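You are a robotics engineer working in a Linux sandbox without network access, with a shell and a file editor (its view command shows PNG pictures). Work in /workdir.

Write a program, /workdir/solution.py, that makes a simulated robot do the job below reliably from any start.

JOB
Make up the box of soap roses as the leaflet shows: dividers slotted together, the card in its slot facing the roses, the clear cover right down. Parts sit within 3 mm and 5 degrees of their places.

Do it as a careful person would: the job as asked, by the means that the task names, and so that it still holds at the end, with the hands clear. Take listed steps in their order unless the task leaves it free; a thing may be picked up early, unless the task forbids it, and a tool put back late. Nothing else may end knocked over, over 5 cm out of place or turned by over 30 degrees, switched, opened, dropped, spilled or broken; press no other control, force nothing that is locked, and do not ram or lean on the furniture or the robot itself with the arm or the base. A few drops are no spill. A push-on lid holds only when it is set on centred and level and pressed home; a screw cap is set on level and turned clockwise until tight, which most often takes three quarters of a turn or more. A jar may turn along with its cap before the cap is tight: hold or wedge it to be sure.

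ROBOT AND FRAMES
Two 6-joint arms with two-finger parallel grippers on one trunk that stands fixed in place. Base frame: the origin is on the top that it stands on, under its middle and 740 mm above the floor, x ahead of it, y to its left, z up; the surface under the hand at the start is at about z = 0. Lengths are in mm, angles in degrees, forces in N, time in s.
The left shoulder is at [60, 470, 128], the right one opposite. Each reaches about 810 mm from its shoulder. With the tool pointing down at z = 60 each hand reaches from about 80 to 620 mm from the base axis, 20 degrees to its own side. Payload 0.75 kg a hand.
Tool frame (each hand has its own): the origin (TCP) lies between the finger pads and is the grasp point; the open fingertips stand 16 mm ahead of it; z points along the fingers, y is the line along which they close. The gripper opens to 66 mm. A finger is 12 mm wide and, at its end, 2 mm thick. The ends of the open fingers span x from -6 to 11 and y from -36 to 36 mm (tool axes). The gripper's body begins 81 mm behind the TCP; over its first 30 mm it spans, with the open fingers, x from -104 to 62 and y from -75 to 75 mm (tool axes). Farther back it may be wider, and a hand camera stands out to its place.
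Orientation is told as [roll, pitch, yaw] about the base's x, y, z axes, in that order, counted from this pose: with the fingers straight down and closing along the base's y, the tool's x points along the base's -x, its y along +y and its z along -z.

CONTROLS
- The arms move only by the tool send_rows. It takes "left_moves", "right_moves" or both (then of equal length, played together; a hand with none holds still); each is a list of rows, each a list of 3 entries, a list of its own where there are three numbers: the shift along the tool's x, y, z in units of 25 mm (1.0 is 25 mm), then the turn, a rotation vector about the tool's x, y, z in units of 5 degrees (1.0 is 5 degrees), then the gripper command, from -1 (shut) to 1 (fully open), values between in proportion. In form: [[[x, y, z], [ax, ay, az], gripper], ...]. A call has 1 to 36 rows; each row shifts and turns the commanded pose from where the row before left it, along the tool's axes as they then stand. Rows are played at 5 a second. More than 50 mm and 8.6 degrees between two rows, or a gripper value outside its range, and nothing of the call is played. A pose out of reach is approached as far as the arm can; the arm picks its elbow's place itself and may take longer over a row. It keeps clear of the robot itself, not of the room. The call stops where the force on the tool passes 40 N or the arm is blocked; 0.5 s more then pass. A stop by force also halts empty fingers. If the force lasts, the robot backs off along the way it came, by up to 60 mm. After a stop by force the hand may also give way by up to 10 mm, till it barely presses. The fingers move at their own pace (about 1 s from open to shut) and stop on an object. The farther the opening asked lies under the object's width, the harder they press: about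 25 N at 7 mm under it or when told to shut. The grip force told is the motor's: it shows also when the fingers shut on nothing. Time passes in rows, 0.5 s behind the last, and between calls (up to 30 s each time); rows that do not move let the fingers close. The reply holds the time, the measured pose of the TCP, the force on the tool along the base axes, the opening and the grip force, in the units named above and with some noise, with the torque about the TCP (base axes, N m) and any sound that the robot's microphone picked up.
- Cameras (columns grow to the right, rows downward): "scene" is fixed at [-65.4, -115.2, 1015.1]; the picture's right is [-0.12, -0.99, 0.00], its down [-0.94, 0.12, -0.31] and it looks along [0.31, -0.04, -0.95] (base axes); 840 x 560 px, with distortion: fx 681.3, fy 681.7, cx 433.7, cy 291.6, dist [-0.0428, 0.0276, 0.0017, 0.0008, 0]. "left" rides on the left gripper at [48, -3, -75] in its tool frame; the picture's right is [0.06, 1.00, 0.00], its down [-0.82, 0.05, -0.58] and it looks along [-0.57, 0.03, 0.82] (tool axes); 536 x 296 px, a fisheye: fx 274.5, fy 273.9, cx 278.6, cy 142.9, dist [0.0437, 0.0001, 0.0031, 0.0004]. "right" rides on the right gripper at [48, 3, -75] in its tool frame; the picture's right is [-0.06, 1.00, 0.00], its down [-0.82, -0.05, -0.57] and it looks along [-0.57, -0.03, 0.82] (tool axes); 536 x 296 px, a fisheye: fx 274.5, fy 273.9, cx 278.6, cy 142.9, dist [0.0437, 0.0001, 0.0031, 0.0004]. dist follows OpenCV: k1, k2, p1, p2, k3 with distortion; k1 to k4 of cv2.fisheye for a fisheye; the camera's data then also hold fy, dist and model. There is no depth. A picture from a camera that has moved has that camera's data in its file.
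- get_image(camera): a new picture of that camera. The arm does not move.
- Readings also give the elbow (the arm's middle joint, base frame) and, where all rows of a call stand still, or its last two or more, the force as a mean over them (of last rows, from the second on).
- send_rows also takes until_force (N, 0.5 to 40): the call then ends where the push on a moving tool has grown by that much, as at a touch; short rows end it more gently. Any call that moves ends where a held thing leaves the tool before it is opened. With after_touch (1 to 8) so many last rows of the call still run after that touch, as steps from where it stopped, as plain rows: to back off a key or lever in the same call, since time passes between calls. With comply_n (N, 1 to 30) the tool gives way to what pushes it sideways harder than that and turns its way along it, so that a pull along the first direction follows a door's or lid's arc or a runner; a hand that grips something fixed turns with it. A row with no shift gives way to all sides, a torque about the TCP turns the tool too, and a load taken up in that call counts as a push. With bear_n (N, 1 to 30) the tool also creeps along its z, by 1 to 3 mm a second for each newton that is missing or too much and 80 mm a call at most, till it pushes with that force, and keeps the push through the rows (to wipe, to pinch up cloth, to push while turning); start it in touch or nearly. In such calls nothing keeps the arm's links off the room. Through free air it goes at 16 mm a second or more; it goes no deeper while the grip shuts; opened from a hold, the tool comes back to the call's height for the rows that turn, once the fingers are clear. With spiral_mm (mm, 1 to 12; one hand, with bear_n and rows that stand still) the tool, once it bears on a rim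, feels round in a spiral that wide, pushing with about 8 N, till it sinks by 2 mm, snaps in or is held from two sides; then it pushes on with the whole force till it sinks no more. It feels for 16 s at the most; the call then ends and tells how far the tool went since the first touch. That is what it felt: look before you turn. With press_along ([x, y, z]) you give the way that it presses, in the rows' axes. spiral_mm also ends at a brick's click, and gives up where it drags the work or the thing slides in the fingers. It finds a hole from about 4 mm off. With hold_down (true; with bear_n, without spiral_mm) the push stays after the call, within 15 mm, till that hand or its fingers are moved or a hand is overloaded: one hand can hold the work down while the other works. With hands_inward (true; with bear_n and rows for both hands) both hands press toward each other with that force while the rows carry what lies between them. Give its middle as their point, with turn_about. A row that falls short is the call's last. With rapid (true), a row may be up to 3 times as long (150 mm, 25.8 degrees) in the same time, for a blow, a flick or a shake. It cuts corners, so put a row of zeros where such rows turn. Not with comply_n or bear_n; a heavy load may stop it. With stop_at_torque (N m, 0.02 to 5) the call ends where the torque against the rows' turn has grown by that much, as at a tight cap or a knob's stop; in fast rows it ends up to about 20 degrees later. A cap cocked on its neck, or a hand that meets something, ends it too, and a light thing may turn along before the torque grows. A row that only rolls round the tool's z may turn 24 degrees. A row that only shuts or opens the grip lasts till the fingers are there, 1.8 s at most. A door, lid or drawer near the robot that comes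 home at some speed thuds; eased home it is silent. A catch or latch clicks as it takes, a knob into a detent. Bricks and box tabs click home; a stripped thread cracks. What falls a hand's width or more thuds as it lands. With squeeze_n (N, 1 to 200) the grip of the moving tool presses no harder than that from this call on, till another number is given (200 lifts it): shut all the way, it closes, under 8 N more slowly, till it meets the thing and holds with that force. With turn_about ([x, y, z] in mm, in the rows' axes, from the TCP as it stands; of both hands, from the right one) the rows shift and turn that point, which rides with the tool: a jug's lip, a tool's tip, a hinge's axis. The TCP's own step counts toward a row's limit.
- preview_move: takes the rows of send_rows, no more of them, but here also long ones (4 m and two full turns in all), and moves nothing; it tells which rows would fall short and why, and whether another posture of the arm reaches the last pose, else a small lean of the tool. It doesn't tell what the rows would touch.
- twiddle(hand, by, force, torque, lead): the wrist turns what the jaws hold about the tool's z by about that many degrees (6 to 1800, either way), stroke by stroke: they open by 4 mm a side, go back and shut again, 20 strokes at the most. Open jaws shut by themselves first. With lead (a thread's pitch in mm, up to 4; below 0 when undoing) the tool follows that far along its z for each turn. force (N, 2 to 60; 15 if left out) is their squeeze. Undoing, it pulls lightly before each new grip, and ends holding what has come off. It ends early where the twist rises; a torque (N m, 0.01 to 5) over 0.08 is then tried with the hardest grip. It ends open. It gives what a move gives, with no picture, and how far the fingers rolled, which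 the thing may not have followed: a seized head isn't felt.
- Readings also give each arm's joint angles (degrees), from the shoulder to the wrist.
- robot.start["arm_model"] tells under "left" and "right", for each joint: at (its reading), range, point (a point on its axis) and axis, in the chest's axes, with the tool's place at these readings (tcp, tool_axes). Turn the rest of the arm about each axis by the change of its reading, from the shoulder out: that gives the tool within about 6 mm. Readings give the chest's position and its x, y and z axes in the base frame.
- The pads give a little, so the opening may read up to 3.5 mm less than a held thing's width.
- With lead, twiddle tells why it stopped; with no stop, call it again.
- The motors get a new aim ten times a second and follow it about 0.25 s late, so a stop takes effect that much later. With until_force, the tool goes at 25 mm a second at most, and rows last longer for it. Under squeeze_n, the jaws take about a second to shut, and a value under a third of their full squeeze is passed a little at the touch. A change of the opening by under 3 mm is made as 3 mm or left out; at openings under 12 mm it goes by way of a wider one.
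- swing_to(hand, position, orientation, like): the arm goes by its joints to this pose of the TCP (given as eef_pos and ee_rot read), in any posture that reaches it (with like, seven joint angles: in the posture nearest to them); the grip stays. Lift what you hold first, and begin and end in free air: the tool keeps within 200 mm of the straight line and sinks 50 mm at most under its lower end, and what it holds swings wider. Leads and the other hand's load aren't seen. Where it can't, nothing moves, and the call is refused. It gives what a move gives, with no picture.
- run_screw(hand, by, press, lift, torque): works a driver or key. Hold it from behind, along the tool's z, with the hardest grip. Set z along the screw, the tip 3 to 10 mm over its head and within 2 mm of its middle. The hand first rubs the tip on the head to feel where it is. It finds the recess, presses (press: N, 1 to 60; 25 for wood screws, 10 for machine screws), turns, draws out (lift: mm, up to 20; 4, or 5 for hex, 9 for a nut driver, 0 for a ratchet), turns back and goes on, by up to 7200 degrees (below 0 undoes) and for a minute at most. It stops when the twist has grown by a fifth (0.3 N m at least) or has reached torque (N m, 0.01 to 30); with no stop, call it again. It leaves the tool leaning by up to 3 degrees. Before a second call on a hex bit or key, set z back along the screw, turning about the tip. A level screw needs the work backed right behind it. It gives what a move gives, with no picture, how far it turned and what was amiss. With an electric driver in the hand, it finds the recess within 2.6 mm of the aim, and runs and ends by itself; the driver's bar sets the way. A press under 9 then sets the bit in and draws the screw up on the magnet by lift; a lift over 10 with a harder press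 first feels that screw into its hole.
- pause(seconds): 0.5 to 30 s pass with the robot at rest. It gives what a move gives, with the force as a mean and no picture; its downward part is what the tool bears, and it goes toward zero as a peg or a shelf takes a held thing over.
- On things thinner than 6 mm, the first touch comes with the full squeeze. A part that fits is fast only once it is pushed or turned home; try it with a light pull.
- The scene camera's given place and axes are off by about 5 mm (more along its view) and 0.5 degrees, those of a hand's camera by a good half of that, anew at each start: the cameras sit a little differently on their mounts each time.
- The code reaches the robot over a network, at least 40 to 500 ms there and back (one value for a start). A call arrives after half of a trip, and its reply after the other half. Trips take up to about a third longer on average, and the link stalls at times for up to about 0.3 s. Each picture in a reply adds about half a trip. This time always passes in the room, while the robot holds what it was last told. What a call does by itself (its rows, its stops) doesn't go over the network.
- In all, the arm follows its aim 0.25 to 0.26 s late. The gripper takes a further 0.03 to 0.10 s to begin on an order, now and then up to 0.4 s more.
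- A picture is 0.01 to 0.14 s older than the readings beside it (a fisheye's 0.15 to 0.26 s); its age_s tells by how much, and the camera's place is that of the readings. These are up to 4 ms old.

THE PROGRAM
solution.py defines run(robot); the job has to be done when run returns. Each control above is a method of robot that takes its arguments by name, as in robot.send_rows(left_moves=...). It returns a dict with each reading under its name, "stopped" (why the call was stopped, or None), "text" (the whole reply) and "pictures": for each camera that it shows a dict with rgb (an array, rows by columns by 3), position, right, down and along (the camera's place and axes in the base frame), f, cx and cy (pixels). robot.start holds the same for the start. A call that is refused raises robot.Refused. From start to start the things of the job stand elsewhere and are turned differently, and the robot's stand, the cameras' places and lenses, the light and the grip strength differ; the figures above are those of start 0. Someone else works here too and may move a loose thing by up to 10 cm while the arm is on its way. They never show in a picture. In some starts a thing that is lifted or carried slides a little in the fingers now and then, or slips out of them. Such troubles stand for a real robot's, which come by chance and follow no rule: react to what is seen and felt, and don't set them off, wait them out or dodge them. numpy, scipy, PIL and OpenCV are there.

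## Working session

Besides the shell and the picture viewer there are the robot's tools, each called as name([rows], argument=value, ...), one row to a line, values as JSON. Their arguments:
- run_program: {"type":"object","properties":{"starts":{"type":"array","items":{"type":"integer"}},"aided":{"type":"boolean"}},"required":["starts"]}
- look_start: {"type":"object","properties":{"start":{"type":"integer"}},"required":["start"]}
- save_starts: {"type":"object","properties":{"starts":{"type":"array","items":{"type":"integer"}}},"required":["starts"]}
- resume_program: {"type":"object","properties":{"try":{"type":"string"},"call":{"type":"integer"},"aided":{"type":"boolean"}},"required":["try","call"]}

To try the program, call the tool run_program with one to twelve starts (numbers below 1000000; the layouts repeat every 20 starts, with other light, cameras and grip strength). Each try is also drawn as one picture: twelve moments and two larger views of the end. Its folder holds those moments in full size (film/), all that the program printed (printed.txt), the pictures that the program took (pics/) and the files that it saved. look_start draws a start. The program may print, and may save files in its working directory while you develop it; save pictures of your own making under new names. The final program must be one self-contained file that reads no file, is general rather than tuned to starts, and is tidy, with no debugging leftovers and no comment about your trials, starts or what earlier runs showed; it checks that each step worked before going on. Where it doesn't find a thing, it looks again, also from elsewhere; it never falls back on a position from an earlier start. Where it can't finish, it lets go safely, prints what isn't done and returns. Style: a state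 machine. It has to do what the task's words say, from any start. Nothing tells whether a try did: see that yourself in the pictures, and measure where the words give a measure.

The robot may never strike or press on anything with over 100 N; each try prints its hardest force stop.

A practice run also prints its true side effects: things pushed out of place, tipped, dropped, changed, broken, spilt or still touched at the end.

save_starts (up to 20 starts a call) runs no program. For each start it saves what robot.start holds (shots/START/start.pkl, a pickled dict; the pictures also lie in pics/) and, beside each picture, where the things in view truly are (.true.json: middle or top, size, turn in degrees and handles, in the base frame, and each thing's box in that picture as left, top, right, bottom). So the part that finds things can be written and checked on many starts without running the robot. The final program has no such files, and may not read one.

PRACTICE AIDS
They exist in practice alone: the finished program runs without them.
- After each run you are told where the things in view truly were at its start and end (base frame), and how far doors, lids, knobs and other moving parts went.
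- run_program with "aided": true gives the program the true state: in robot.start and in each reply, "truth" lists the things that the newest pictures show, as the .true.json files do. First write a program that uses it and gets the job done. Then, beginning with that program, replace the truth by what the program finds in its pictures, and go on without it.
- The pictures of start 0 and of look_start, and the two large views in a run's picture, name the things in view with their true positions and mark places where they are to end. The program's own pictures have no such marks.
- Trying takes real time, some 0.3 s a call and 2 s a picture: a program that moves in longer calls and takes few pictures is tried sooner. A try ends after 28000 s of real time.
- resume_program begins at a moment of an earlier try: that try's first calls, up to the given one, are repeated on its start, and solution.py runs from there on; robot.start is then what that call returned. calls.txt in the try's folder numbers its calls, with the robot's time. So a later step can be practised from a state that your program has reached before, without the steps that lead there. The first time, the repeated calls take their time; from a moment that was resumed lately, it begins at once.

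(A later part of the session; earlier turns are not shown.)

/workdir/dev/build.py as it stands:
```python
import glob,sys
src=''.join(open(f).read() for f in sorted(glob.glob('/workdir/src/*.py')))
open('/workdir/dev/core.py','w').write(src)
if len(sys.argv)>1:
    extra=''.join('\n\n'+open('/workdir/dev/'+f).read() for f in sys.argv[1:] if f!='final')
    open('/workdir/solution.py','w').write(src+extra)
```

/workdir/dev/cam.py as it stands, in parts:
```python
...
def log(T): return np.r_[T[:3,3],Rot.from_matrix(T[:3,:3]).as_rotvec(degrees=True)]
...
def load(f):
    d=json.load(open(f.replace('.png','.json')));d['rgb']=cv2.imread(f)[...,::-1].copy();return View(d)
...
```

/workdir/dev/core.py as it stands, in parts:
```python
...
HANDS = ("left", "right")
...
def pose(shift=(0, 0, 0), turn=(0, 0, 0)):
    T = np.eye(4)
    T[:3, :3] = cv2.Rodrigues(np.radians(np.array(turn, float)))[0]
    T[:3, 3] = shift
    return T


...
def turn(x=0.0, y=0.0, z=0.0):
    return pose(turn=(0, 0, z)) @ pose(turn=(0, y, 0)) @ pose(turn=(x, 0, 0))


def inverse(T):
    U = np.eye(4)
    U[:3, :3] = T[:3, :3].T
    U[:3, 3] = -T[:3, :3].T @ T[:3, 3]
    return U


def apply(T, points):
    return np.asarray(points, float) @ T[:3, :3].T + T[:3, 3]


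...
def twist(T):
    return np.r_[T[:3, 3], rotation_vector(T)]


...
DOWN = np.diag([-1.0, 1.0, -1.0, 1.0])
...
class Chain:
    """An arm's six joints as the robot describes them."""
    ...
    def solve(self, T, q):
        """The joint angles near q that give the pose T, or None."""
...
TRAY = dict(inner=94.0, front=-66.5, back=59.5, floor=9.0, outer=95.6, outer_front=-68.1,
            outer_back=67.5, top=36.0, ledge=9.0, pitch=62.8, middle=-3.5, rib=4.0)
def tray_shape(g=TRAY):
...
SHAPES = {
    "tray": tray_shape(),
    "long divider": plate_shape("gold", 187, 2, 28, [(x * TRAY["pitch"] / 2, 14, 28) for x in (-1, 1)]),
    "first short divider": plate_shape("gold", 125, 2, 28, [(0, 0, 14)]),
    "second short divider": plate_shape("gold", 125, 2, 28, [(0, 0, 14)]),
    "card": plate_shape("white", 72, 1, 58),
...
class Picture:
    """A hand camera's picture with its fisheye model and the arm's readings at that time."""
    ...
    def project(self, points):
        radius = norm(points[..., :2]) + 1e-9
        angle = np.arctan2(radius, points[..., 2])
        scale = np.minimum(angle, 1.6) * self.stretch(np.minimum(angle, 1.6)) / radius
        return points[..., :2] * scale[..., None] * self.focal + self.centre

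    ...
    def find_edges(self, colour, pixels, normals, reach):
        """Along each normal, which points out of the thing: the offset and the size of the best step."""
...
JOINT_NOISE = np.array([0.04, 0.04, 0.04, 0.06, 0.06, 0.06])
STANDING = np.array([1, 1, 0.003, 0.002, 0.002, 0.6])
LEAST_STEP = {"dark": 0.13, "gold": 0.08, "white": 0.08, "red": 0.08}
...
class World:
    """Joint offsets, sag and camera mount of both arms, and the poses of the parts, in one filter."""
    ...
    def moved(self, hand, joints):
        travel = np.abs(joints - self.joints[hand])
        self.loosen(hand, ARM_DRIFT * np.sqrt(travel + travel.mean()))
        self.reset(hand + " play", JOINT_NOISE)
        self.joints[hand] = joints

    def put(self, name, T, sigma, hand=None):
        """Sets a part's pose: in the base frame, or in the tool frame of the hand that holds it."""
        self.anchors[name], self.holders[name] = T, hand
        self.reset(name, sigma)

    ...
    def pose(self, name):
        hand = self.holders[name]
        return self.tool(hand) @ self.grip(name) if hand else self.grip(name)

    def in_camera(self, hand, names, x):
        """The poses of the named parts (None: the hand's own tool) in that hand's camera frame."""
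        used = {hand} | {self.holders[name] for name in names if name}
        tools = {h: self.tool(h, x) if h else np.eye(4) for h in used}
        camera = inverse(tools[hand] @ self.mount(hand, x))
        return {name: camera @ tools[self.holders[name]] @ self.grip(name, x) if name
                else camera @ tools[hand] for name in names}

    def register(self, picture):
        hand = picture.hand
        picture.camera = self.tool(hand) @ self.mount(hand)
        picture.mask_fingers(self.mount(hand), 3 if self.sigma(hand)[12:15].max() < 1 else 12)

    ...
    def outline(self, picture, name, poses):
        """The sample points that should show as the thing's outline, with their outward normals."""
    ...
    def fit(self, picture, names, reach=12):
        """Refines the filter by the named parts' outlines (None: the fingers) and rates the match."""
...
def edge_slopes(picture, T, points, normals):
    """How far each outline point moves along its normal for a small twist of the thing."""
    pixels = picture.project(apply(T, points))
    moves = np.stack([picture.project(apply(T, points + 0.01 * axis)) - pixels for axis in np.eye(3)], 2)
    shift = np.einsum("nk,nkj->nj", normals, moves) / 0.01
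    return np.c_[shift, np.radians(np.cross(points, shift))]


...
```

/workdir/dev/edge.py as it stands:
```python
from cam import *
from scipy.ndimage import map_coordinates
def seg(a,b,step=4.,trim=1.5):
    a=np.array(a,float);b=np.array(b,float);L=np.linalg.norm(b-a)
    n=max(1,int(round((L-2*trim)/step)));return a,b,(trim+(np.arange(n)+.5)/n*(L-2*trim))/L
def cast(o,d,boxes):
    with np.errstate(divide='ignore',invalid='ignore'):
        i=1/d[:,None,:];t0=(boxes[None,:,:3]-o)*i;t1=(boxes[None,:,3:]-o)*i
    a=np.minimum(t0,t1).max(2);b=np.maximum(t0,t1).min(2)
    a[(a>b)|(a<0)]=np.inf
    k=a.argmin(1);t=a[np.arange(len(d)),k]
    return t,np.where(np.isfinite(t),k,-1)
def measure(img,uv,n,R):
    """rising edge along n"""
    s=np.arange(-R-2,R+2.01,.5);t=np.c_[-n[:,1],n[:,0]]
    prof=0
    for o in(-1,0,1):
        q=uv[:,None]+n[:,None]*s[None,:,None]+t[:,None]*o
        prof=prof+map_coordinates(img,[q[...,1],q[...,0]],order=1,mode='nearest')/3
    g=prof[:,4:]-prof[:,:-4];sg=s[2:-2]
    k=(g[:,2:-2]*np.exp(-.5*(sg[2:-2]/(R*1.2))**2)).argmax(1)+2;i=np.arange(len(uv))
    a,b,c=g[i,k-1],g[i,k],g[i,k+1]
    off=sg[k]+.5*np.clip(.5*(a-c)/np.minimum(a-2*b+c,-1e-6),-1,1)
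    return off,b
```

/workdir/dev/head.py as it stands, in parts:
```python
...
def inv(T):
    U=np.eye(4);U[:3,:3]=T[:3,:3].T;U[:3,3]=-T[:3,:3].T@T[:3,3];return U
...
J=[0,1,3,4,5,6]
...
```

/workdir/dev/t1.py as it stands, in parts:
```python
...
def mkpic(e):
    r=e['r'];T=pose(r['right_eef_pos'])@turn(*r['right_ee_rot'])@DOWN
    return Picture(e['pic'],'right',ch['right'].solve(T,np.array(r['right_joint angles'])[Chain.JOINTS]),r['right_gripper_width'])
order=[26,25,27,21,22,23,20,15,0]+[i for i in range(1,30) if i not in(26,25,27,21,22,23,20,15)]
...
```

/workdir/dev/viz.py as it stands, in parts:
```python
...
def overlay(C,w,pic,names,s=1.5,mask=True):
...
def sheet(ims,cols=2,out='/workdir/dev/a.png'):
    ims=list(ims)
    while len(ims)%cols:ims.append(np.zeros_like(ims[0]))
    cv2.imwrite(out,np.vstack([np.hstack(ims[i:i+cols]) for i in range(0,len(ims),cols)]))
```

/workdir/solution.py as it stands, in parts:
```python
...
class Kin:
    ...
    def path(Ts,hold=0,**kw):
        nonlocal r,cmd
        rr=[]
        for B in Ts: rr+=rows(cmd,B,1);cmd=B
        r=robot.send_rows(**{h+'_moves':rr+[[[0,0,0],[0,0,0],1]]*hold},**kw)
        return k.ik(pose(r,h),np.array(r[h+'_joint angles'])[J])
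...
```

View /workdir/dev/a.png

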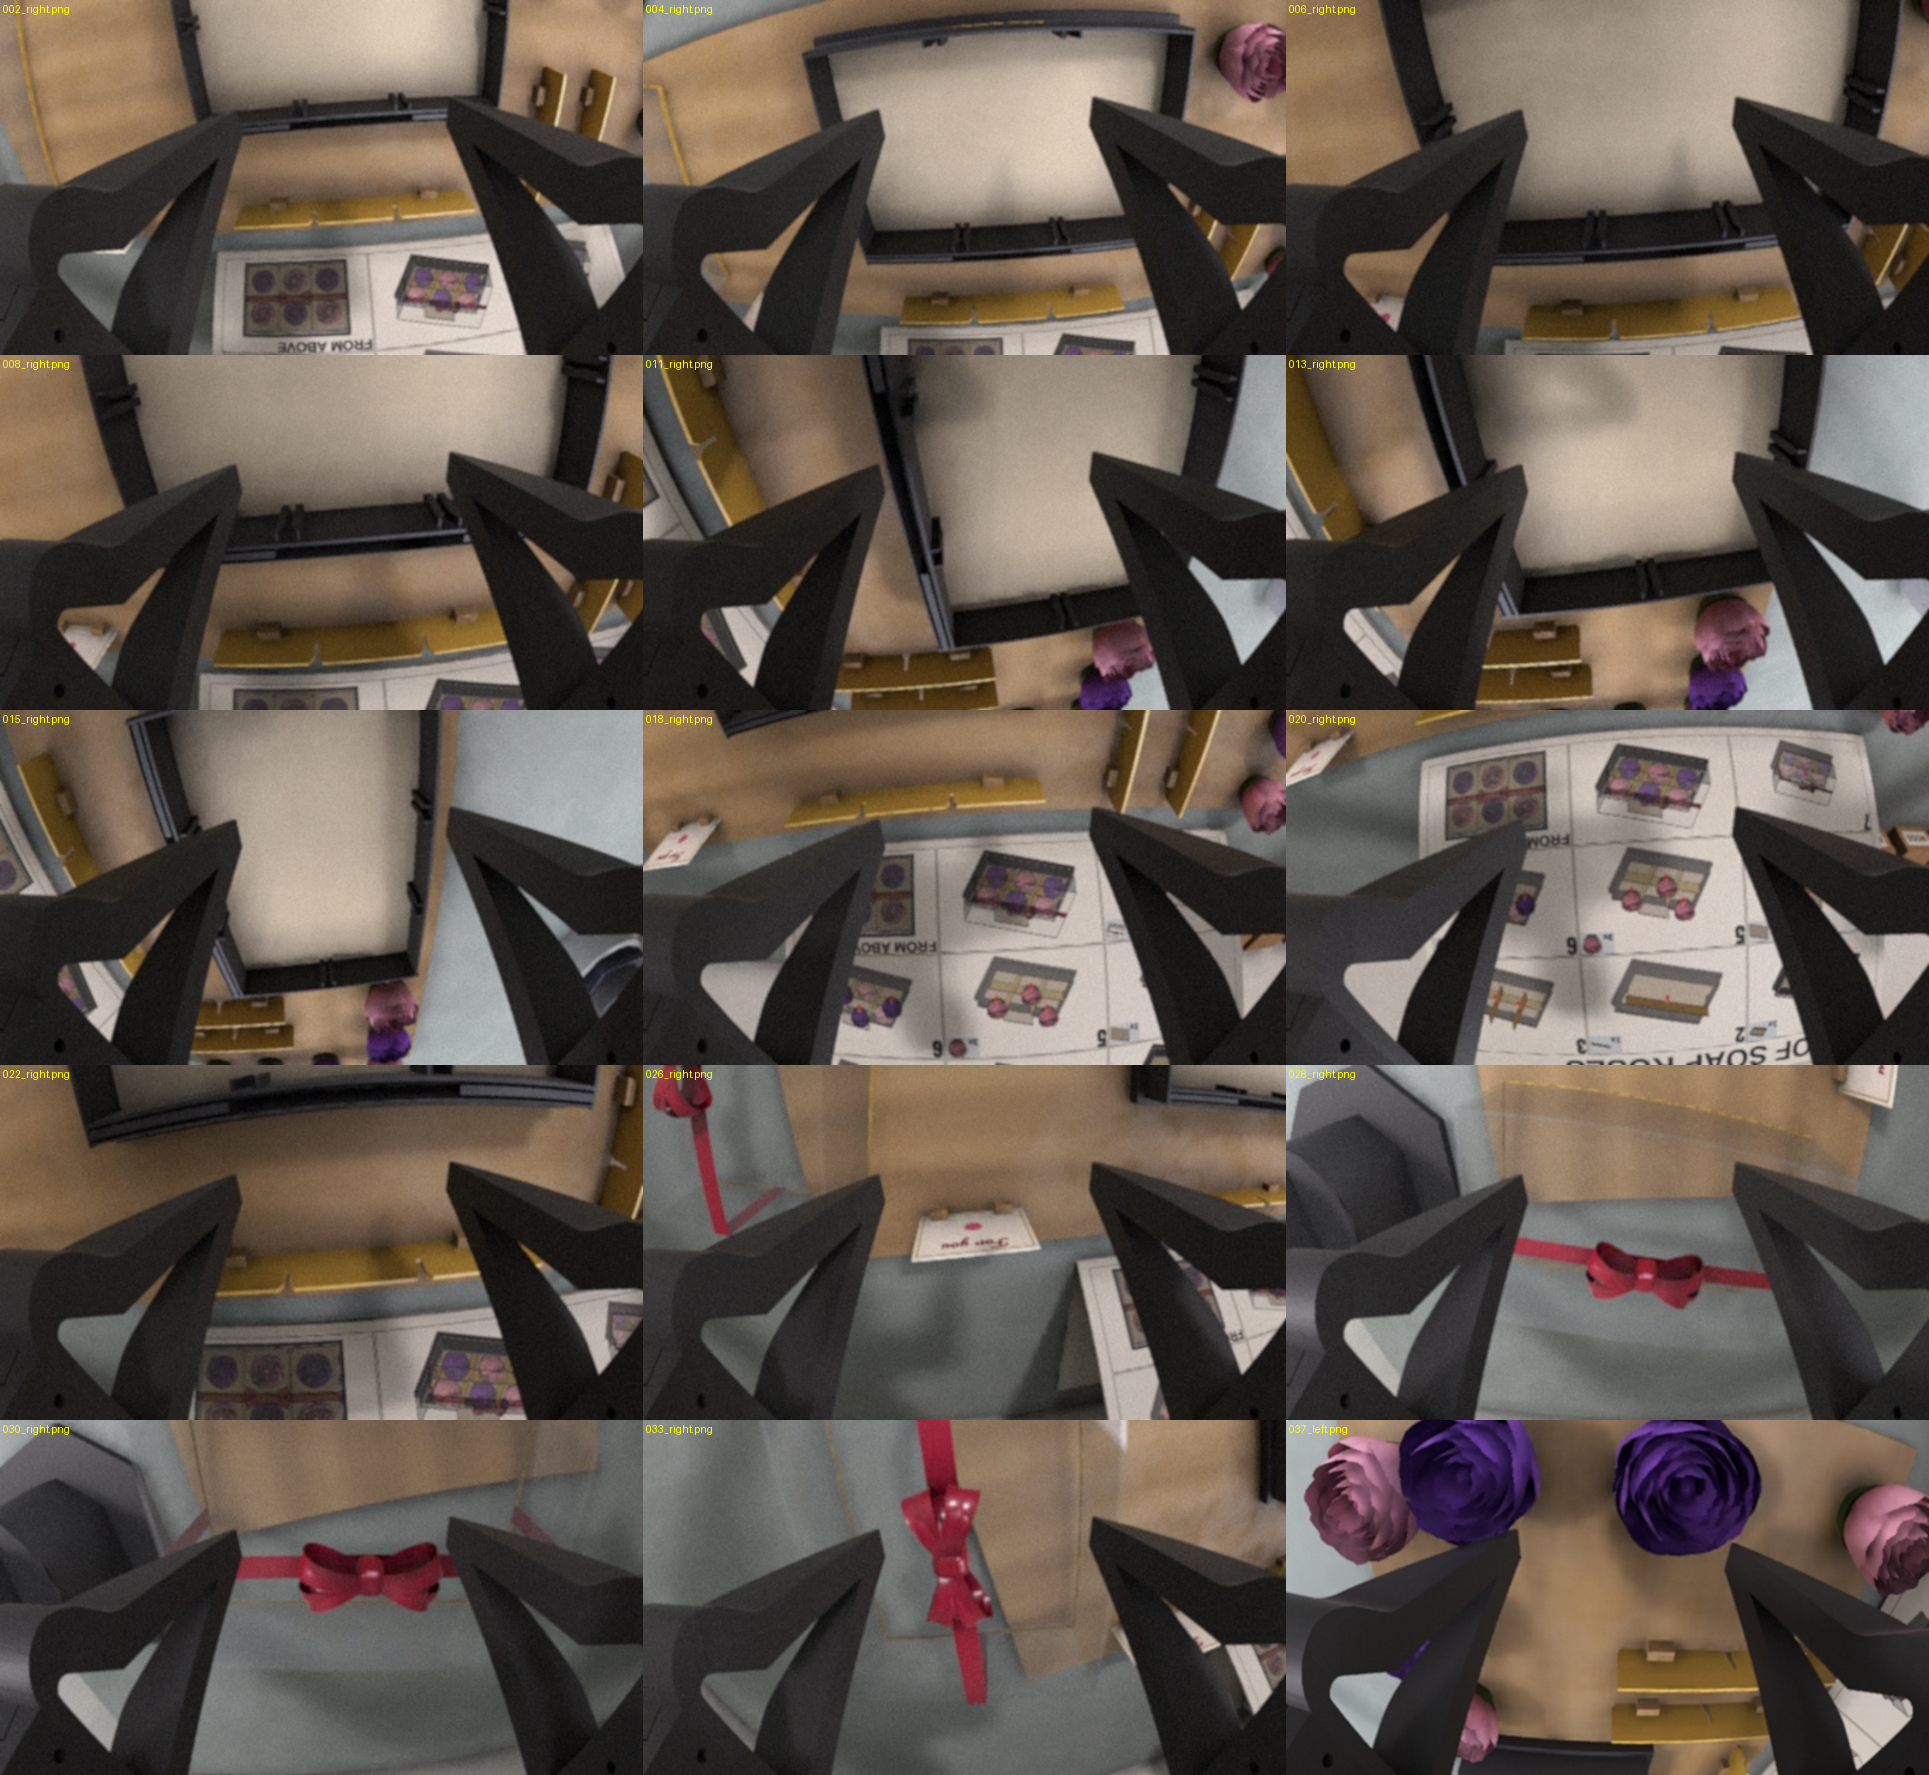

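```bash
cd /workdir; export OMP_NUM_THREADS=1 OPENBLAS_NUM_THREADS=1; python dev/build.py; python dev/t1.py | tail -34; cat dev/fit_tray.py | head -60
```

```text
1.0489795 [ 315. -168.    9.    0.    0.   90.] 0.5001609325408936
0 {'tray': 230/390} [ 285.49 -158.85    9.     -0.     -0.     88.51]
180 {'tray': 379/471} [ 289.99 -160.72    9.      0.     -0.    -91.23]
26 {None: 78/89, 'tray': 381/473} [ 290.14 -160.94  -91.23] [-8.83 -1.56  9.97  1.89  3.83  0.65] 0.95
25 {None: 79/89, 'tray': 397/457} [ 293.38 -165.44  -91.54] [ 3.7  -3.89 -0.39 -0.06 -0.09 -0.26] 0.16
27 {None: 81/89, 'tray': 300/404} [ 292.27 -164.97  -90.76] [-1.03  0.94  0.28 -0.37  0.14  0.46] 0.16
21 {None: 66/89, 'tray': 97/166} [ 291.21 -164.45  -90.7 ] [-0.59  0.4  -0.04  0.03  0.11  0.02] 0.1
22 {None: 70/89, 'tray': 127/212} [ 290.76 -164.08  -90.69] [0.14 0.55 0.09 0.09 0.01 0.02] 0.12
23 {None: 67/89, 'tray': 153/222} [ 289.95 -164.74  -90.66] [-0.44 -0.62  0.54 -0.03  0.03  0.07] 0.12
20 {None: 72/89, 'tray': 106/198} [ 288.95 -164.33  -90.5 ] [-0.7   0.05 -0.31 -0.15  0.08  0.16] 0.1
15 {None: 74/89, 'tray': 100/203} [ 287.4  -163.85  -90.27] [-1.36  0.06 -0.01 -0.14  0.04  0.15] 0.1
0 {None: 73/89, 'tray': 154/253} [ 287.65 -163.94  -90.33] [ 0.18  0.32  0.27  0.13  0.04 -0.13] 0.13
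1 {'tray': 132/226} [ 287.73 -163.9   -90.32] [ 0.05  0.18  0.23  0.04 -0.02  0.01] 0.11
2 {'tray': 126/210} [ 287.78 -163.91  -90.32] [ 0.12 -0.    0.08 -0.   -0.02  0.01] 0.1
3 {'tray': 121/197} [ 287.79 -163.9   -90.32] [ 0.05 -0.01  0.08 -0.01 -0.01  0.02] 0.09
4 {'tray': 123/195} [ 287.76 -163.88  -90.31] [ 0.01  0.02  0.08  0.    0.   -0.01] 0.09
5 {'tray': 44/104} [ 287.64 -164.    -90.3 ] [-0.36 -0.16 -0.15 -0.04  0.03  0.04] 0.06
6 {'tray': 40/104} [ 287.3  -163.93  -90.26] [-0.52  0.07 -0.37 -0.07  0.07  0.05] 0.06
7 {None: 71/89, 'tray': 71/142} [ 286.19 -163.95  -90.24] [-1.52  0.29  0.61 -0.05  0.07  0.03] 0.09
8 {None: 59/89, 'tray': 68/126} [ 286.49 -164.93  -90.4 ] [-0.38 -0.8  -0.45 -0.09  0.15 -0.07] 0.09
9 {None: 56/89, 'tray': 46/114} [ 283.82 -162.69  -90.13] [-2.6   2.76 -0.52  0.2   0.05  0.17] 0.08
10 {None: 41/89, 'tray': 80/139} [ 282.24 -160.62  -89.7 ] [-2.97  2.9   0.32  0.24  0.07  0.49] 0.09
11 {None: 65/89, 'tray': 125/181} [ 281.71 -160.09  -89.6 ] [-0.55 -0.07 -0.57 -0.12  0.05  0.05] 0.1
12 {'tray': 44/100} [ 282.14 -160.43  -89.67] [ 0.74 -0.61 -0.71 -0.06 -0.05 -0.03] 0.06
13 {None: 66/89, 'tray': 43/129} [ 282.67 -161.01  -89.76] [ 1.26 -0.61  0.51  0.06 -0.09 -0.1 ] 0.08
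14 {None: 52/89, 'tray': 56/115} [ 282.76 -161.19  -89.84] [-0.22 -0.44  0.33 -0.    0.05 -0.06] 0.08
16 {None: 64/89, 'tray': 97/180} [ 282.18 -160.6   -89.76] [-0.12  0.51 -0.33  0.01 -0.11  0.21] 0.1
17 {None: 69/89, 'tray': 76/151} [ 282.27 -160.65  -89.79] [ 0.76  0.01  0.11  0.03 -0.14 -0.04] 0.09
18 {None: 63/89, 'tray': 58/121} [ 283.38 -162.18  -90.04] [ 2.11 -1.16  0.73  0.06 -0.16 -0.23] 0.08
19 {None: 70/89, 'tray': 101/189} [ 283.63 -162.67  -90.12] [-0.11 -0.5  -0.65 -0.06  0.04 -0.01] 0.1
24 {None: 57/89, 'tray': 57/113} [ 283.83 -163.26  -90.15] [-0.27  0.57  0.37  0.14 -0.    0.03] 0.07
28 {None: 67/89, 'tray': 113/215} [ 284.47 -163.23  -90.21] [-0.05  0.14 -0.39 -0.08  0.14 -0.01] 0.13
29 {None: 44/89, 'tray': 111/195} [ 284.79 -163.13  -90.26] [ 0.21  0.38  0.87  0.15 -0.04 -0.23] 0.12
[-0.47 -0.39 -0.27  3.9   3.04 -0.66  0.    0.01  0.1   0.47 -0.47  0.   -2.92  2.05 -0.07  0.14  0.05  0.3 ] [1.46 0.33 0.38 0.1  0.12 0.16 0.   0.2  0.33 0.37 0.39 0.   0.06 0.05 0.03 0.03 0.03 0.01]
import sys;sys.path.insert(0,'/workdir/dev')
from edge import *
import pickle
from scipy.optimize import least_squares
st,log_=pickle.load(open('runs/004_start0/log.pkl','rb'))
E=[e for e in log_ if 'pic' in e]
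G=dict(ax=94.,yf=-66.5,yb=59.5,zf=6.,ox=96.5,of=-68.5,ob=68.,zl=9.,rx=31.4,ry=-3.5,rd=4.5,r0=1.5,r1=4.5,bias=0.,lx=102.,lf=-74.,lb=74.,z0=0.)
def model(g):
    ax,yf,yb,zf,ox,of,ob,zl,rx,ry,rd,r0,r1,lx,lf,lb,z0=[g[k] for k in 'ax yf yb zf ox of ob zl rx ry rd r0 r1 lx lf lb z0'.split()];ax=94.;yf=-66.5
    B=[[-ax,yf,zf-1,ax,yb,zf],[-lx,lf,z0,lx,lb,zf-1],[-lx,lf,z0,-ox,lb,zl],[ox,lf,z0,lx,lb,zl],[-lx,lf,z0,lx,of,zl],[-lx,ob,z0,lx,lb,zl],
       [-ox,of,0,-ax,ob,36],[ax,of,0,ox,ob,36],[-ox,of,0,ox,yf,36],[-ox,yb,0,ox,ob,36]]
    S=[]
    def rect(x,y0,y1,z,n):
        for a,b in(((-x,y0),(x,y0)),((x,y0),(x,y1)),((x,y1),(-x,y1)),((-x,y1),(-x,y0))): S.append(((*a,z),(*b,z),n))
    rect(ax,yf,yb,zf,40);rect(ax,yf,yb,36,40);rect(ox,of,ob,36,40);rect(lx,lf,lb,z0,30);rect(lx,lf,lb,zl,30)
    for sx in(-1,1):
        for y in(of,ob):S.append(((sx*ox,y,zl),(sx*ox,y,36),6))
        for s in(-1,1):
            lo,hi=sorted((s*r0,s*r1))
            for y0,y1,ye in((yf,yf+rd,yf+rd),(yb-rd,yb,yb-rd)):
                B.append([sx*rx+lo,y0,0,sx*rx+hi,y1,26])
                for x in(sx*rx+lo,sx*rx+hi):
                    S.append(((x,y0,zf),(x,y1,zf),2));S.append(((x,ye,zf),(x,ye,24),6))
                S.append(((sx*rx+lo,ye,zf),(sx*rx+hi,ye,zf),1))
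            x0,x1=sorted((sx*ax,sx*(ax-rd)));xe=sx*(ax-rd)
            B.append([x0,ry+lo,0,x1,ry+hi,26])
            for y in(ry+lo,ry+hi):
                S.append(((x0,y,zf),(x1,y,zf),2));S.append(((xe,y,zf),(xe,y,24),6))
            S.append(((xe,ry+lo,zf),(xe,ry+hi,zf),1))
    P=[];D=[]
    for a,b,n in S:
        a=np.array(a,float);b=np.array(b,float);t=(np.arange(n)+1)/(n+1)
        P.append(a+t[:,None]*(b-a));D.append(np.tile((b-a)/np.linalg.norm(b-a),(n,1)))
    return np.array(B,float),np.vstack(P),np.vstack(D)
def fmask(w):
    m=np.zeros((296,536),np.uint8);d=w/66
    L=np.array([[280-84*d,80+5*d],[287-80*d,112],[280-115*d,296],[0,296],[0,138],[150-100*d,135]]);Rr=np.array([[284+88*d,78],[280+85*d,105],[300+130*d,296],[536,296],[536,118],[430+100*d,120]])
    cv2.fillPoly(m,[L.astype(np.int32)],1);cv2.fillPoly(m,[Rr.astype(np.int32)],1)
    return cv2.dilate(m,np.ones((7,7)))
Tt=se3([296,-169,9],[0,0,-90.9])
V=[View(e['pic']) for e in E]
for v,e in zip(V,E):
    v.g=v.rgb.astype(np.float32).mean(2);v.m=fmask(e['r']['right_gripper_width']);v.X=inv(v.T)@Tt;v.X0=v.X.copy()
from base import pose
for v,e in zip(V,E):
    p=np.array(e['r']['right_eef_pos']);C=se3(p+[0,-6,5])@se3(rv=[1,4.6,-1.8])@se3(-p);v.X=inv(C@v.T)@Tt;v.X0=v.X.copy()
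def meas(v,M,R):
    B,P,D=M;Pc=app(v.X,P);uv=v.proj(Pc);t=v.proj(app(v.X,P+.1*D))-uv;t/=np.linalg.norm(t,axis=1)[:,None];n=np.c_[-t[:,1],t[:,0]]
    ok=(uv[:,0]>3)&(uv[:,0]<532)&(uv[:,1]>3)&(uv[:,1]<292)
    ok[ok]=v.m[uv[ok,1].astype(int),uv[ok,0].astype(int)]==0
    Y=inv(v.X);o=Y[:3,3];d=P-o;L=np.linalg.norm(d,axis=1);ok&=cast(o,d/L[:,None],B)[0]>L-.5
    dark=lambda s:cast(o,v.rays(uv+s*n)@Y[:3,:3].T,B)[1]>0
    a,b=dark(-.5),dark(.5);ok&=(a!=b)&(a==dark(-2))&(b==dark(2))
    n[b]*=-1;i=np.where(ok)[0]
    off,g=measure(v.g,uv[i],n[i],R);k=g>18
    i=i[k];return i,uv[i]+n[i]*off[k,None],n[i]
def res(v,X,P,m,b=0):
    return ((v.proj(app(X,P[m[0]]))-m[1])*m[2]).sum(1)+b
def fitpose(v,M,R,sig=(8,3)):
    m=meas(v,M,R);X=v.X
```

View /workdir/dev/a.png

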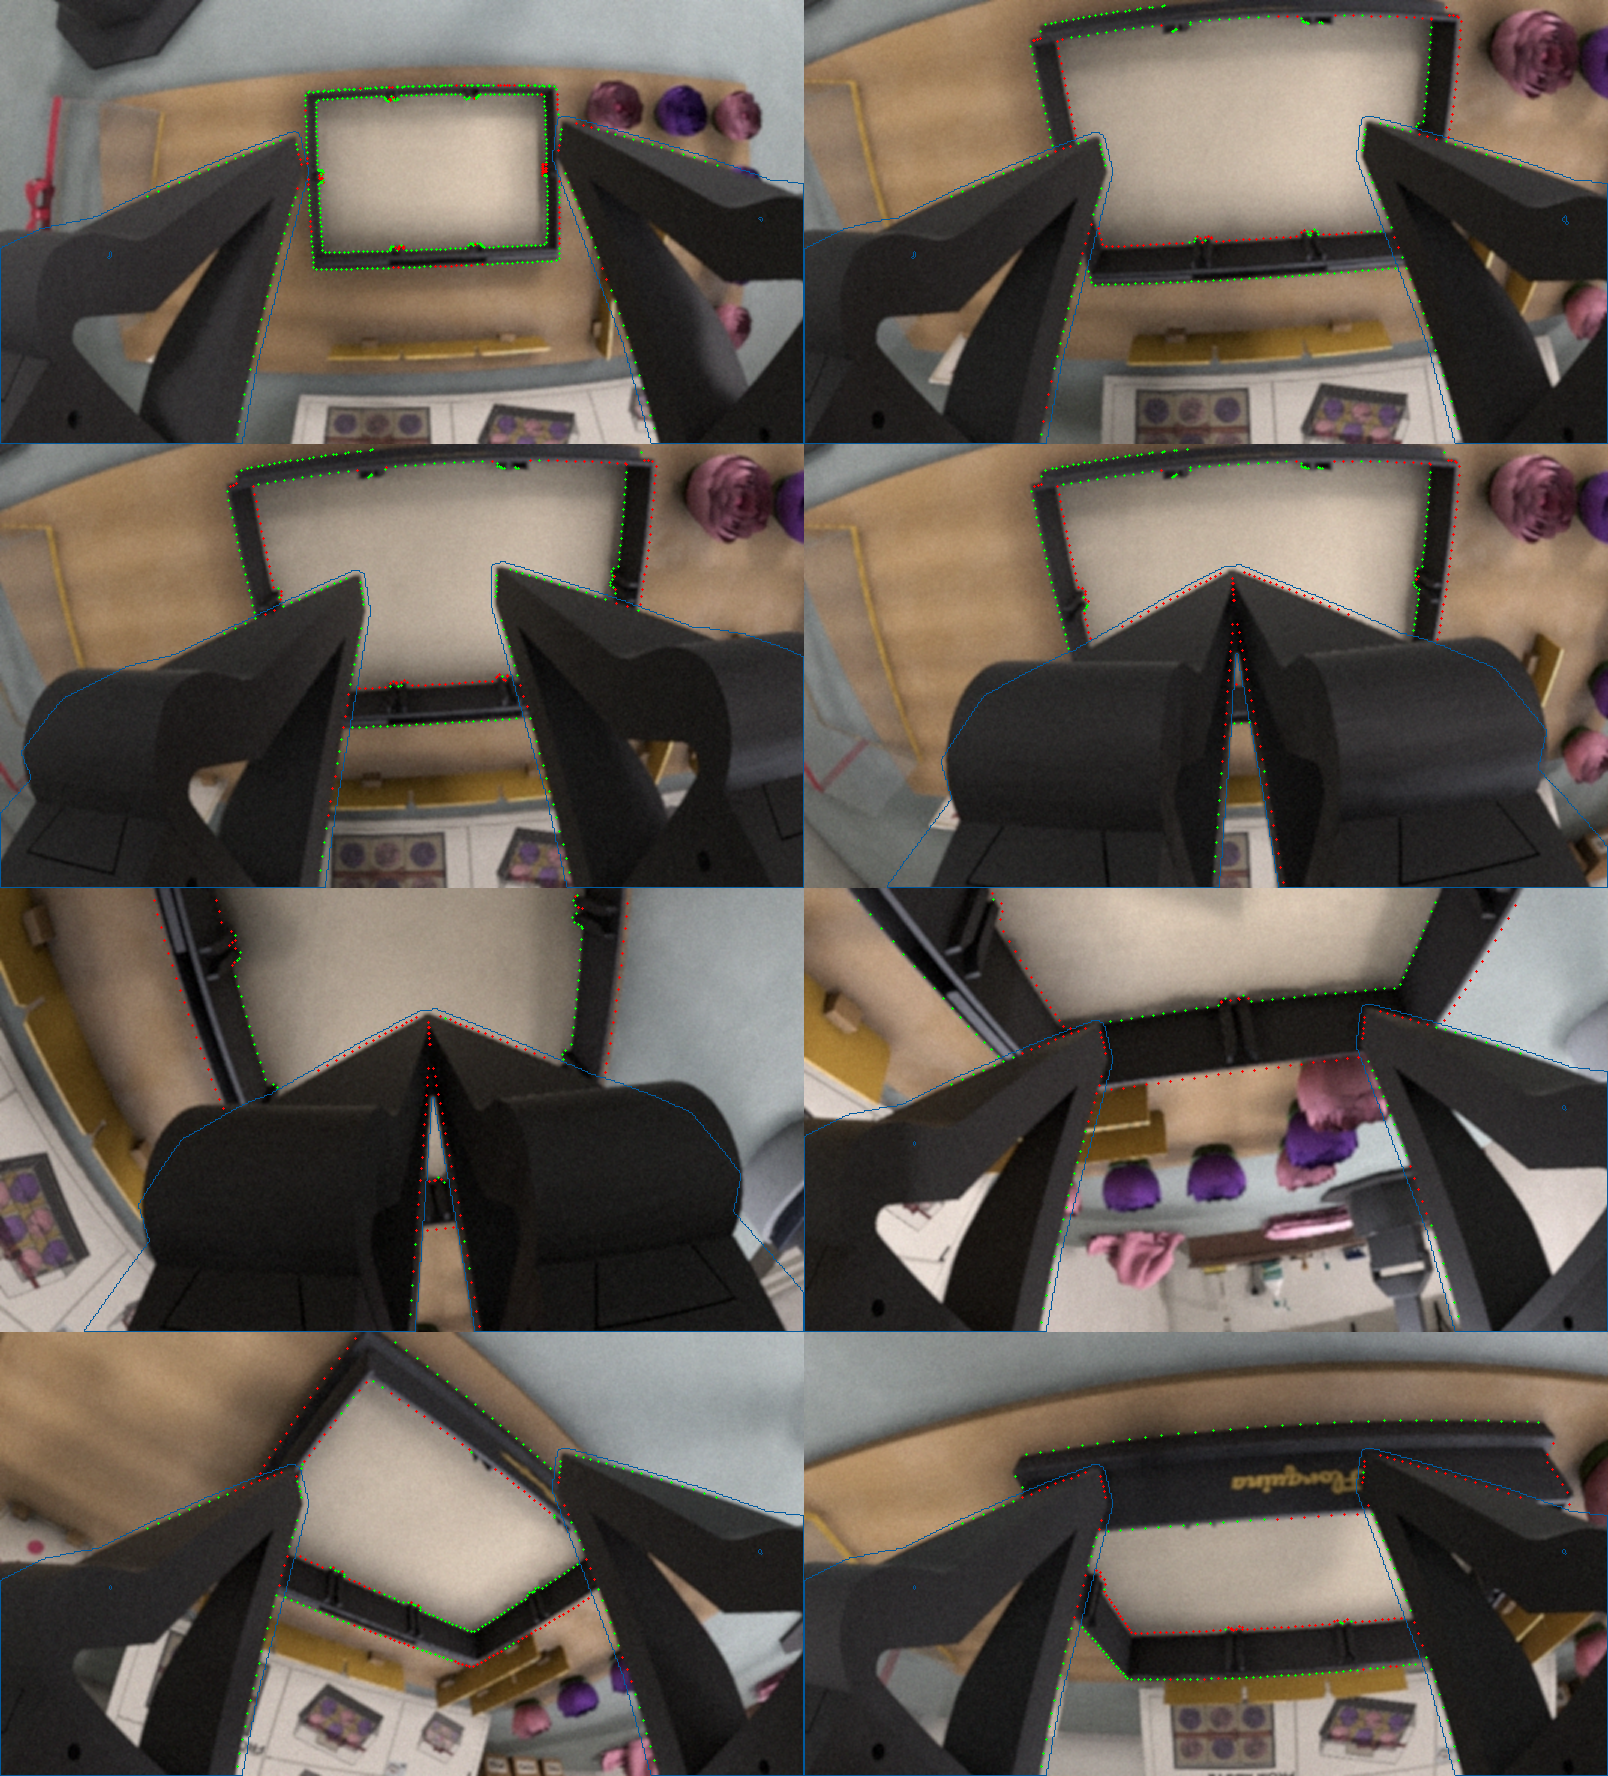

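```bash
cd /workdir; cat > dev/ba.py <<'EOF'
"""Offline bundle adjustment: arm parameters, per-view play, part poses and shape parameters."""
import sys,pickle,time;sys.path.insert(0,'/workdir/dev')
import core as C;from core import *;from viz import *
np.set_printoptions(precision=2,suppress=True,linewidth=200)
def bundle(w,views,builders,G,free,rounds=(6,5,4,3,2.5,2.5,2.5),play=1.0,prior=None,verbose=True):
    """views: list of dict(pic,names,joints{hand:q}); builders: name->fn(G)->Shape; free: {key:sigma}"""
    keys=list(free);n0=len(w.x);nv=len(views)
    x=w.x.copy();pl=np.zeros((nv,6));g0=np.array([G[k] for k in keys],float);g=g0.copy()
    P0=np.diag(np.diag(prior if prior is not None else w.P))
    W0=np.where(np.diag(P0)>0,1/np.maximum(np.diag(P0),1e-12),1e9)
    N=n0+6*nv+len(keys)
    def state(i,x):
        v=views[i];h=v['pic'].hand;y=x.copy();y[w.slots[h+' play']]=pl[i];w.joints.update(v['joints']);w.x=y;return h,y
    for reach in rounds:
        G.update(zip(keys,g));dS={}
        for n,f in builders.items():
            C.SHAPES[n]=f(G);dS[n]=[]
            for k in keys:
                s=f({**G,k:G[k]+1e-4});dS[n].append((s.points-C.SHAPES[n].points)/1e-4 if len(s.points)==len(C.SHAPES[n].points) else (C.SHAPES[n].points-f({**G,k:G[k]-1e-4}).points)/1e-4)
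        H=np.zeros((N,N));b=np.zeros(N);stat=[];allm=[]
        for i,v in enumerate(views):
            h,y=state(i,x);p=v['pic'];w.register(p);known=[None]+list(w.anchors);poses=w.in_camera(h,known,y);row=[]
            idx=np.concatenate([w.slots[h],w.slots[h+' play']]+[w.slots[n] for n in v['names'] if n]);sl={n:np.zeros((6,N)) for n in v['names']}
            for j in idx:
                nu=w.in_camera(h,v['names'],y+.01*(np.arange(n0)==j));col=j if j not in w.slots[h+' play'] else n0+6*i+j-w.slots[h+' play'][0]
                for n in v['names']: sl[n][:,col]=twist(inverse(poses[n])@nu[n])/.01
            for n in v['names']:
                pts,nor=w.outline(p,n,poses)
                if not len(pts):continue
                uv=p.project(apply(poses[n],pts));col=C.SHAPES[n].colour if n else 'dark'
                off,st=p.find_edges(col,uv,nor,np.full(len(pts),reach));ok=st>C.LEAST_STEP[col];row.append(f'{(ok&(abs(off)<1)).sum()}/{len(pts)}')
                pts,nor,off=pts[ok],nor[ok],off[ok];E=edge_slopes(p,poses[n],pts,nor);J=E@sl[n]
                if n in builders:
                    ii=[np.argmin(abs(C.SHAPES[n].points-q).sum(1)) for q in pts]
                    for k in range(len(keys)): J[:,n0+6*nv+k]=(E[:,:3]*dS[n][k][ii]).sum(1)
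                if 'bias_'+col in keys and n: k=keys.index('bias_'+col);J[:,n0+6*nv+k]=1;off=off-g[k]
                sc=max(.7,(reach-1.5)*.7);wt=1/(1+(off/sc)**2)**2/sc**2/max(1,len(pts)/100)
                H+=J.T@(J*wt[:,None]);b+=J.T@(wt*off)
                if n:allm.append(off)
            stat.append(row)
        Wp=np.r_[W0,np.tile(1/(JOINT_NOISE*play)**2,nv),[1/free[k]**2 for k in keys]]
        cur=np.r_[x,pl.ravel(),g-g0];A=H+np.diag(Wp);d=np.linalg.solve(A,b-Wp*cur)
        x+=d[:n0];pl+=d[n0:n0+6*nv].reshape(nv,6);g+=d[n0+6*nv:];m=np.concatenate(allm)
        if verbose:print(reach,'med',np.median(abs(m)).round(3),'in',(abs(m)<1).mean().round(3),len(m),dict(zip(keys,g.round(2).tolist())))
    G.update(zip(keys,g));sg=np.sqrt(np.diag(np.linalg.inv(A)))
    for n,f in builders.items():C.SHAPES[n]=f(G)
    print('sigma',dict(zip(keys,sg[n0+6*nv:].round(2).tolist())));print(stat);print('play rms',pl.std(0))
    for h in HANDS:print(h,x[w.slots[h]])
    def at(i):
        state(i,x);w.register(views[i]['pic']);return views[i]['pic']
    return at,pl
EOF
cat > dev/t2.py <<'EOF'
from ba import *
st,L=pickle.load(open('runs/004_start0/log.pkl','rb'));E=[e for e in L if 'pic' in e]
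ch={h:Chain(st,h) for h in HANDS};w=World(ch)
def mkpic(e):
    r=e['r'];T=pose(r['right_eef_pos'])@turn(*r['right_ee_rot'])@DOWN
    return Picture(e['pic'],'right',ch['right'].solve(T,np.array(r['right_joint angles'])[Chain.JOINTS]),r['right_gripper_width'])
G=dict(TRAY,floor=11.,outer=95.5,bias_dark=0.);C.SHAPES['tray']=tray_shape(G)
w.joints['left']=w.joints['left']+[-30,0,0,0,0,0]
w.put('tray',pose((296,-169,9),(0,0,-91)),STANDING*[.5,.5,1,1,1,1]);prior=w.P.copy()
w.x[w.slots['right'][:6]]=[-2.6,0,-.8,3.95,3.4,-1.9]
for i in [26,25,27,21,22,23,20,15,0]:
    p=mkpic(E[i]);w.moved('right',p.joints);print(w.fit(p,[None,'tray'],16),end=' ')
V=[]
for e in E:
    p=mkpic(e);V.append(dict(pic=p,names=[None,'tray'] if p.opening>60 else ['tray'],joints={'right':p.joints}))
free=dict(inner=3,front=3,back=3,floor=5,outer=3,outer_front=3,outer_back=3,ledge=5,pitch=2,middle=2,rib=2,bias_dark=.5)
at,pl=bundle(w,V,{'tray':tray_shape},G,free,rounds=(10,8,6,5,4,3,3,2.5,2.5,2.5,2.5),prior=prior,play=2)
sheet([overlay(C,w,at(i),[None,'tray']) for i in(26,0,8,10,12,14,28,29)]);print(twist(w.pose('tray')))
EOF
export OMP_NUM_THREADS=1 OPENBLAS_NUM_THREADS=1; time python dev/t2.py
```

```text
{None: 78/89, 'tray': 264/304} {None: 79/89, 'tray': 356/406} {None: 81/89, 'tray': 321/381} {None: 66/89, 'tray': 147/174} {None: 70/89, 'tray': 199/211} {None: 67/89, 'tray': 219/225} {None: 72/89, 'tray': 163/202} {None: 74/89, 'tray': 138/204} {None: 73/89, 'tray': 208/249} 10 med 0.594 in 0.677 5303 {'inner': 94.12, 'front': -67.05, 'back': 59.74, 'floor': 11.0, 'outer': 95.34, 'outer_front': -68.32, 'outer_back': 67.45, 'ledge': 8.86, 'pitch': 62.98, 'middle': -3.73, 'rib': 4.08, 'bias_dark': 0.07}
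8 med 0.382 in 0.858 5344 {'inner': 94.13, 'front': -66.88, 'back': 59.74, 'floor': 10.86, 'outer': 95.27, 'outer_front': -68.18, 'outer_back': 67.52, 'ledge': 8.7, 'pitch': 63.07, 'middle': -3.57, 'rib': 4.09, 'bias_dark': -0.03}
6 med 0.339 in 0.9 5298 {'inner': 94.12, 'front': -66.73, 'back': 59.76, 'floor': 10.74, 'outer': 95.26, 'outer_front': -68.08, 'outer_back': 67.61, 'ledge': 8.53, 'pitch': 63.06, 'middle': -3.47, 'rib': 4.08, 'bias_dark': -0.11}
5 med 0.299 in 0.931 5255 {'inner': 94.09, 'front': -66.64, 'back': 59.77, 'floor': 10.69, 'outer': 95.24, 'outer_front': -68.01, 'outer_back': 67.65, 'ledge': 8.37, 'pitch': 63.03, 'middle': -3.41, 'rib': 4.06, 'bias_dark': -0.15}
4 med 0.277 in 0.94 5234 {'inner': 94.08, 'front': -66.56, 'back': 59.81, 'floor': 10.63, 'outer': 95.21, 'outer_front': -67.9, 'outer_back': 67.69, 'ledge': 8.01, 'pitch': 63.02, 'middle': -3.35, 'rib': 4.04, 'bias_dark': -0.16}
3 med 0.263 in 0.943 5225 {'inner': 94.05, 'front': -66.45, 'back': 59.84, 'floor': 10.57, 'outer': 95.17, 'outer_front': -67.77, 'outer_back': 67.69, 'ledge': 7.12, 'pitch': 63.01, 'middle': -3.29, 'rib': 4.01, 'bias_dark': -0.17}
3 med 0.239 in 0.942 5122 {'inner': 94.01, 'front': -66.39, 'back': 59.81, 'floor': 10.54, 'outer': 95.15, 'outer_front': -67.7, 'outer_back': 67.66, 'ledge': 7.26, 'pitch': 63.0, 'middle': -3.29, 'rib': 3.99, 'bias_dark': -0.18}
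2.5 med 0.229 in 0.94 5118 {'inner': 93.95, 'front': -66.32, 'back': 59.78, 'floor': 10.51, 'outer': 95.16, 'outer_front': -67.63, 'outer_back': 67.62, 'ledge': 6.4, 'pitch': 62.97, 'middle': -3.27, 'rib': 3.98, 'bias_dark': -0.2}
2.5 med 0.214 in 0.933 5115 {'inner': 93.92, 'front': -66.27, 'back': 59.76, 'floor': 10.49, 'outer': 95.18, 'outer_front': -67.6, 'outer_back': 67.6, 'ledge': 6.66, 'pitch': 62.94, 'middle': -3.27, 'rib': 3.97, 'bias_dark': -0.22}
2.5 med 0.208 in 0.93 5110 {'inner': 93.89, 'front': -66.24, 'back': 59.74, 'floor': 10.47, 'outer': 95.2, 'outer_front': -67.59, 'outer_back': 67.59, 'ledge': 6.75, 'pitch': 62.92, 'middle': -3.26, 'rib': 3.97, 'bias_dark': -0.24}
2.5 med 0.204 in 0.923 5076 {'inner': 93.87, 'front': -66.21, 'back': 59.72, 'floor': 10.46, 'outer': 95.23, 'outer_front': -67.58, 'outer_back': 67.59, 'ledge': 6.87, 'pitch': 62.91, 'middle': -3.26, 'rib': 3.97, 'bias_dark': -0.25}
sigma {'inner': 0.15, 'front': 0.11, 'back': 0.21, 'floor': 0.09, 'outer': 0.15, 'outer_front': 0.12, 'outer_back': 0.22, 'ledge': 4.64, 'pitch': 0.12, 'middle': 0.15, 'rib': 0.05, 'bias_dark': 0.04}
[['73/89', '205/245'], ['179/223'], ['163/204'], ['154/190'], ['159/188'], ['81/102'], ['75/107'], ['71/89', '120/144'], ['59/89', '112/124'], ['56/89', '96/116'], ['41/89', '126/137'], ['65/89', '156/182'], ['74/103'], ['66/89', '69/131'], ['52/89', '94/112'], ['74/89', '142/203'], ['64/89', '144/163'], ['69/89', '127/149'], ['62/89', '90/120'], ['70/89', '174/186'], ['72/89', '164/201'], ['66/89', '155/175'], ['70/89', '196/210'], ['67/89', '219/225'], ['57/89', '108/113'], ['79/89', '312/353'], ['78/89', '304/362'], ['81/89', '314/378'], ['67/89', '147/210'], ['44/89', '170/190']]
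play rms [0.05 0.05 0.04 0.07 0.07 0.05]
left [0. 0. 0. 0. 0. 0. 0. 0. 0. 0. 0. 0. 0. 0. 0. 0. 0. 0.]
right [-2.65  0.45 -0.66  4.23  3.24 -0.78  0.   -0.36 -0.04  0.02 -0.4  -0.   -2.98  2.01 -0.06  0.11  0.09  0.3 ]
[ 295.79 -169.02    9.      0.     -0.    -92.38]
real	0m10.703s
user	0m10.241s
sys	0m0.456s
```

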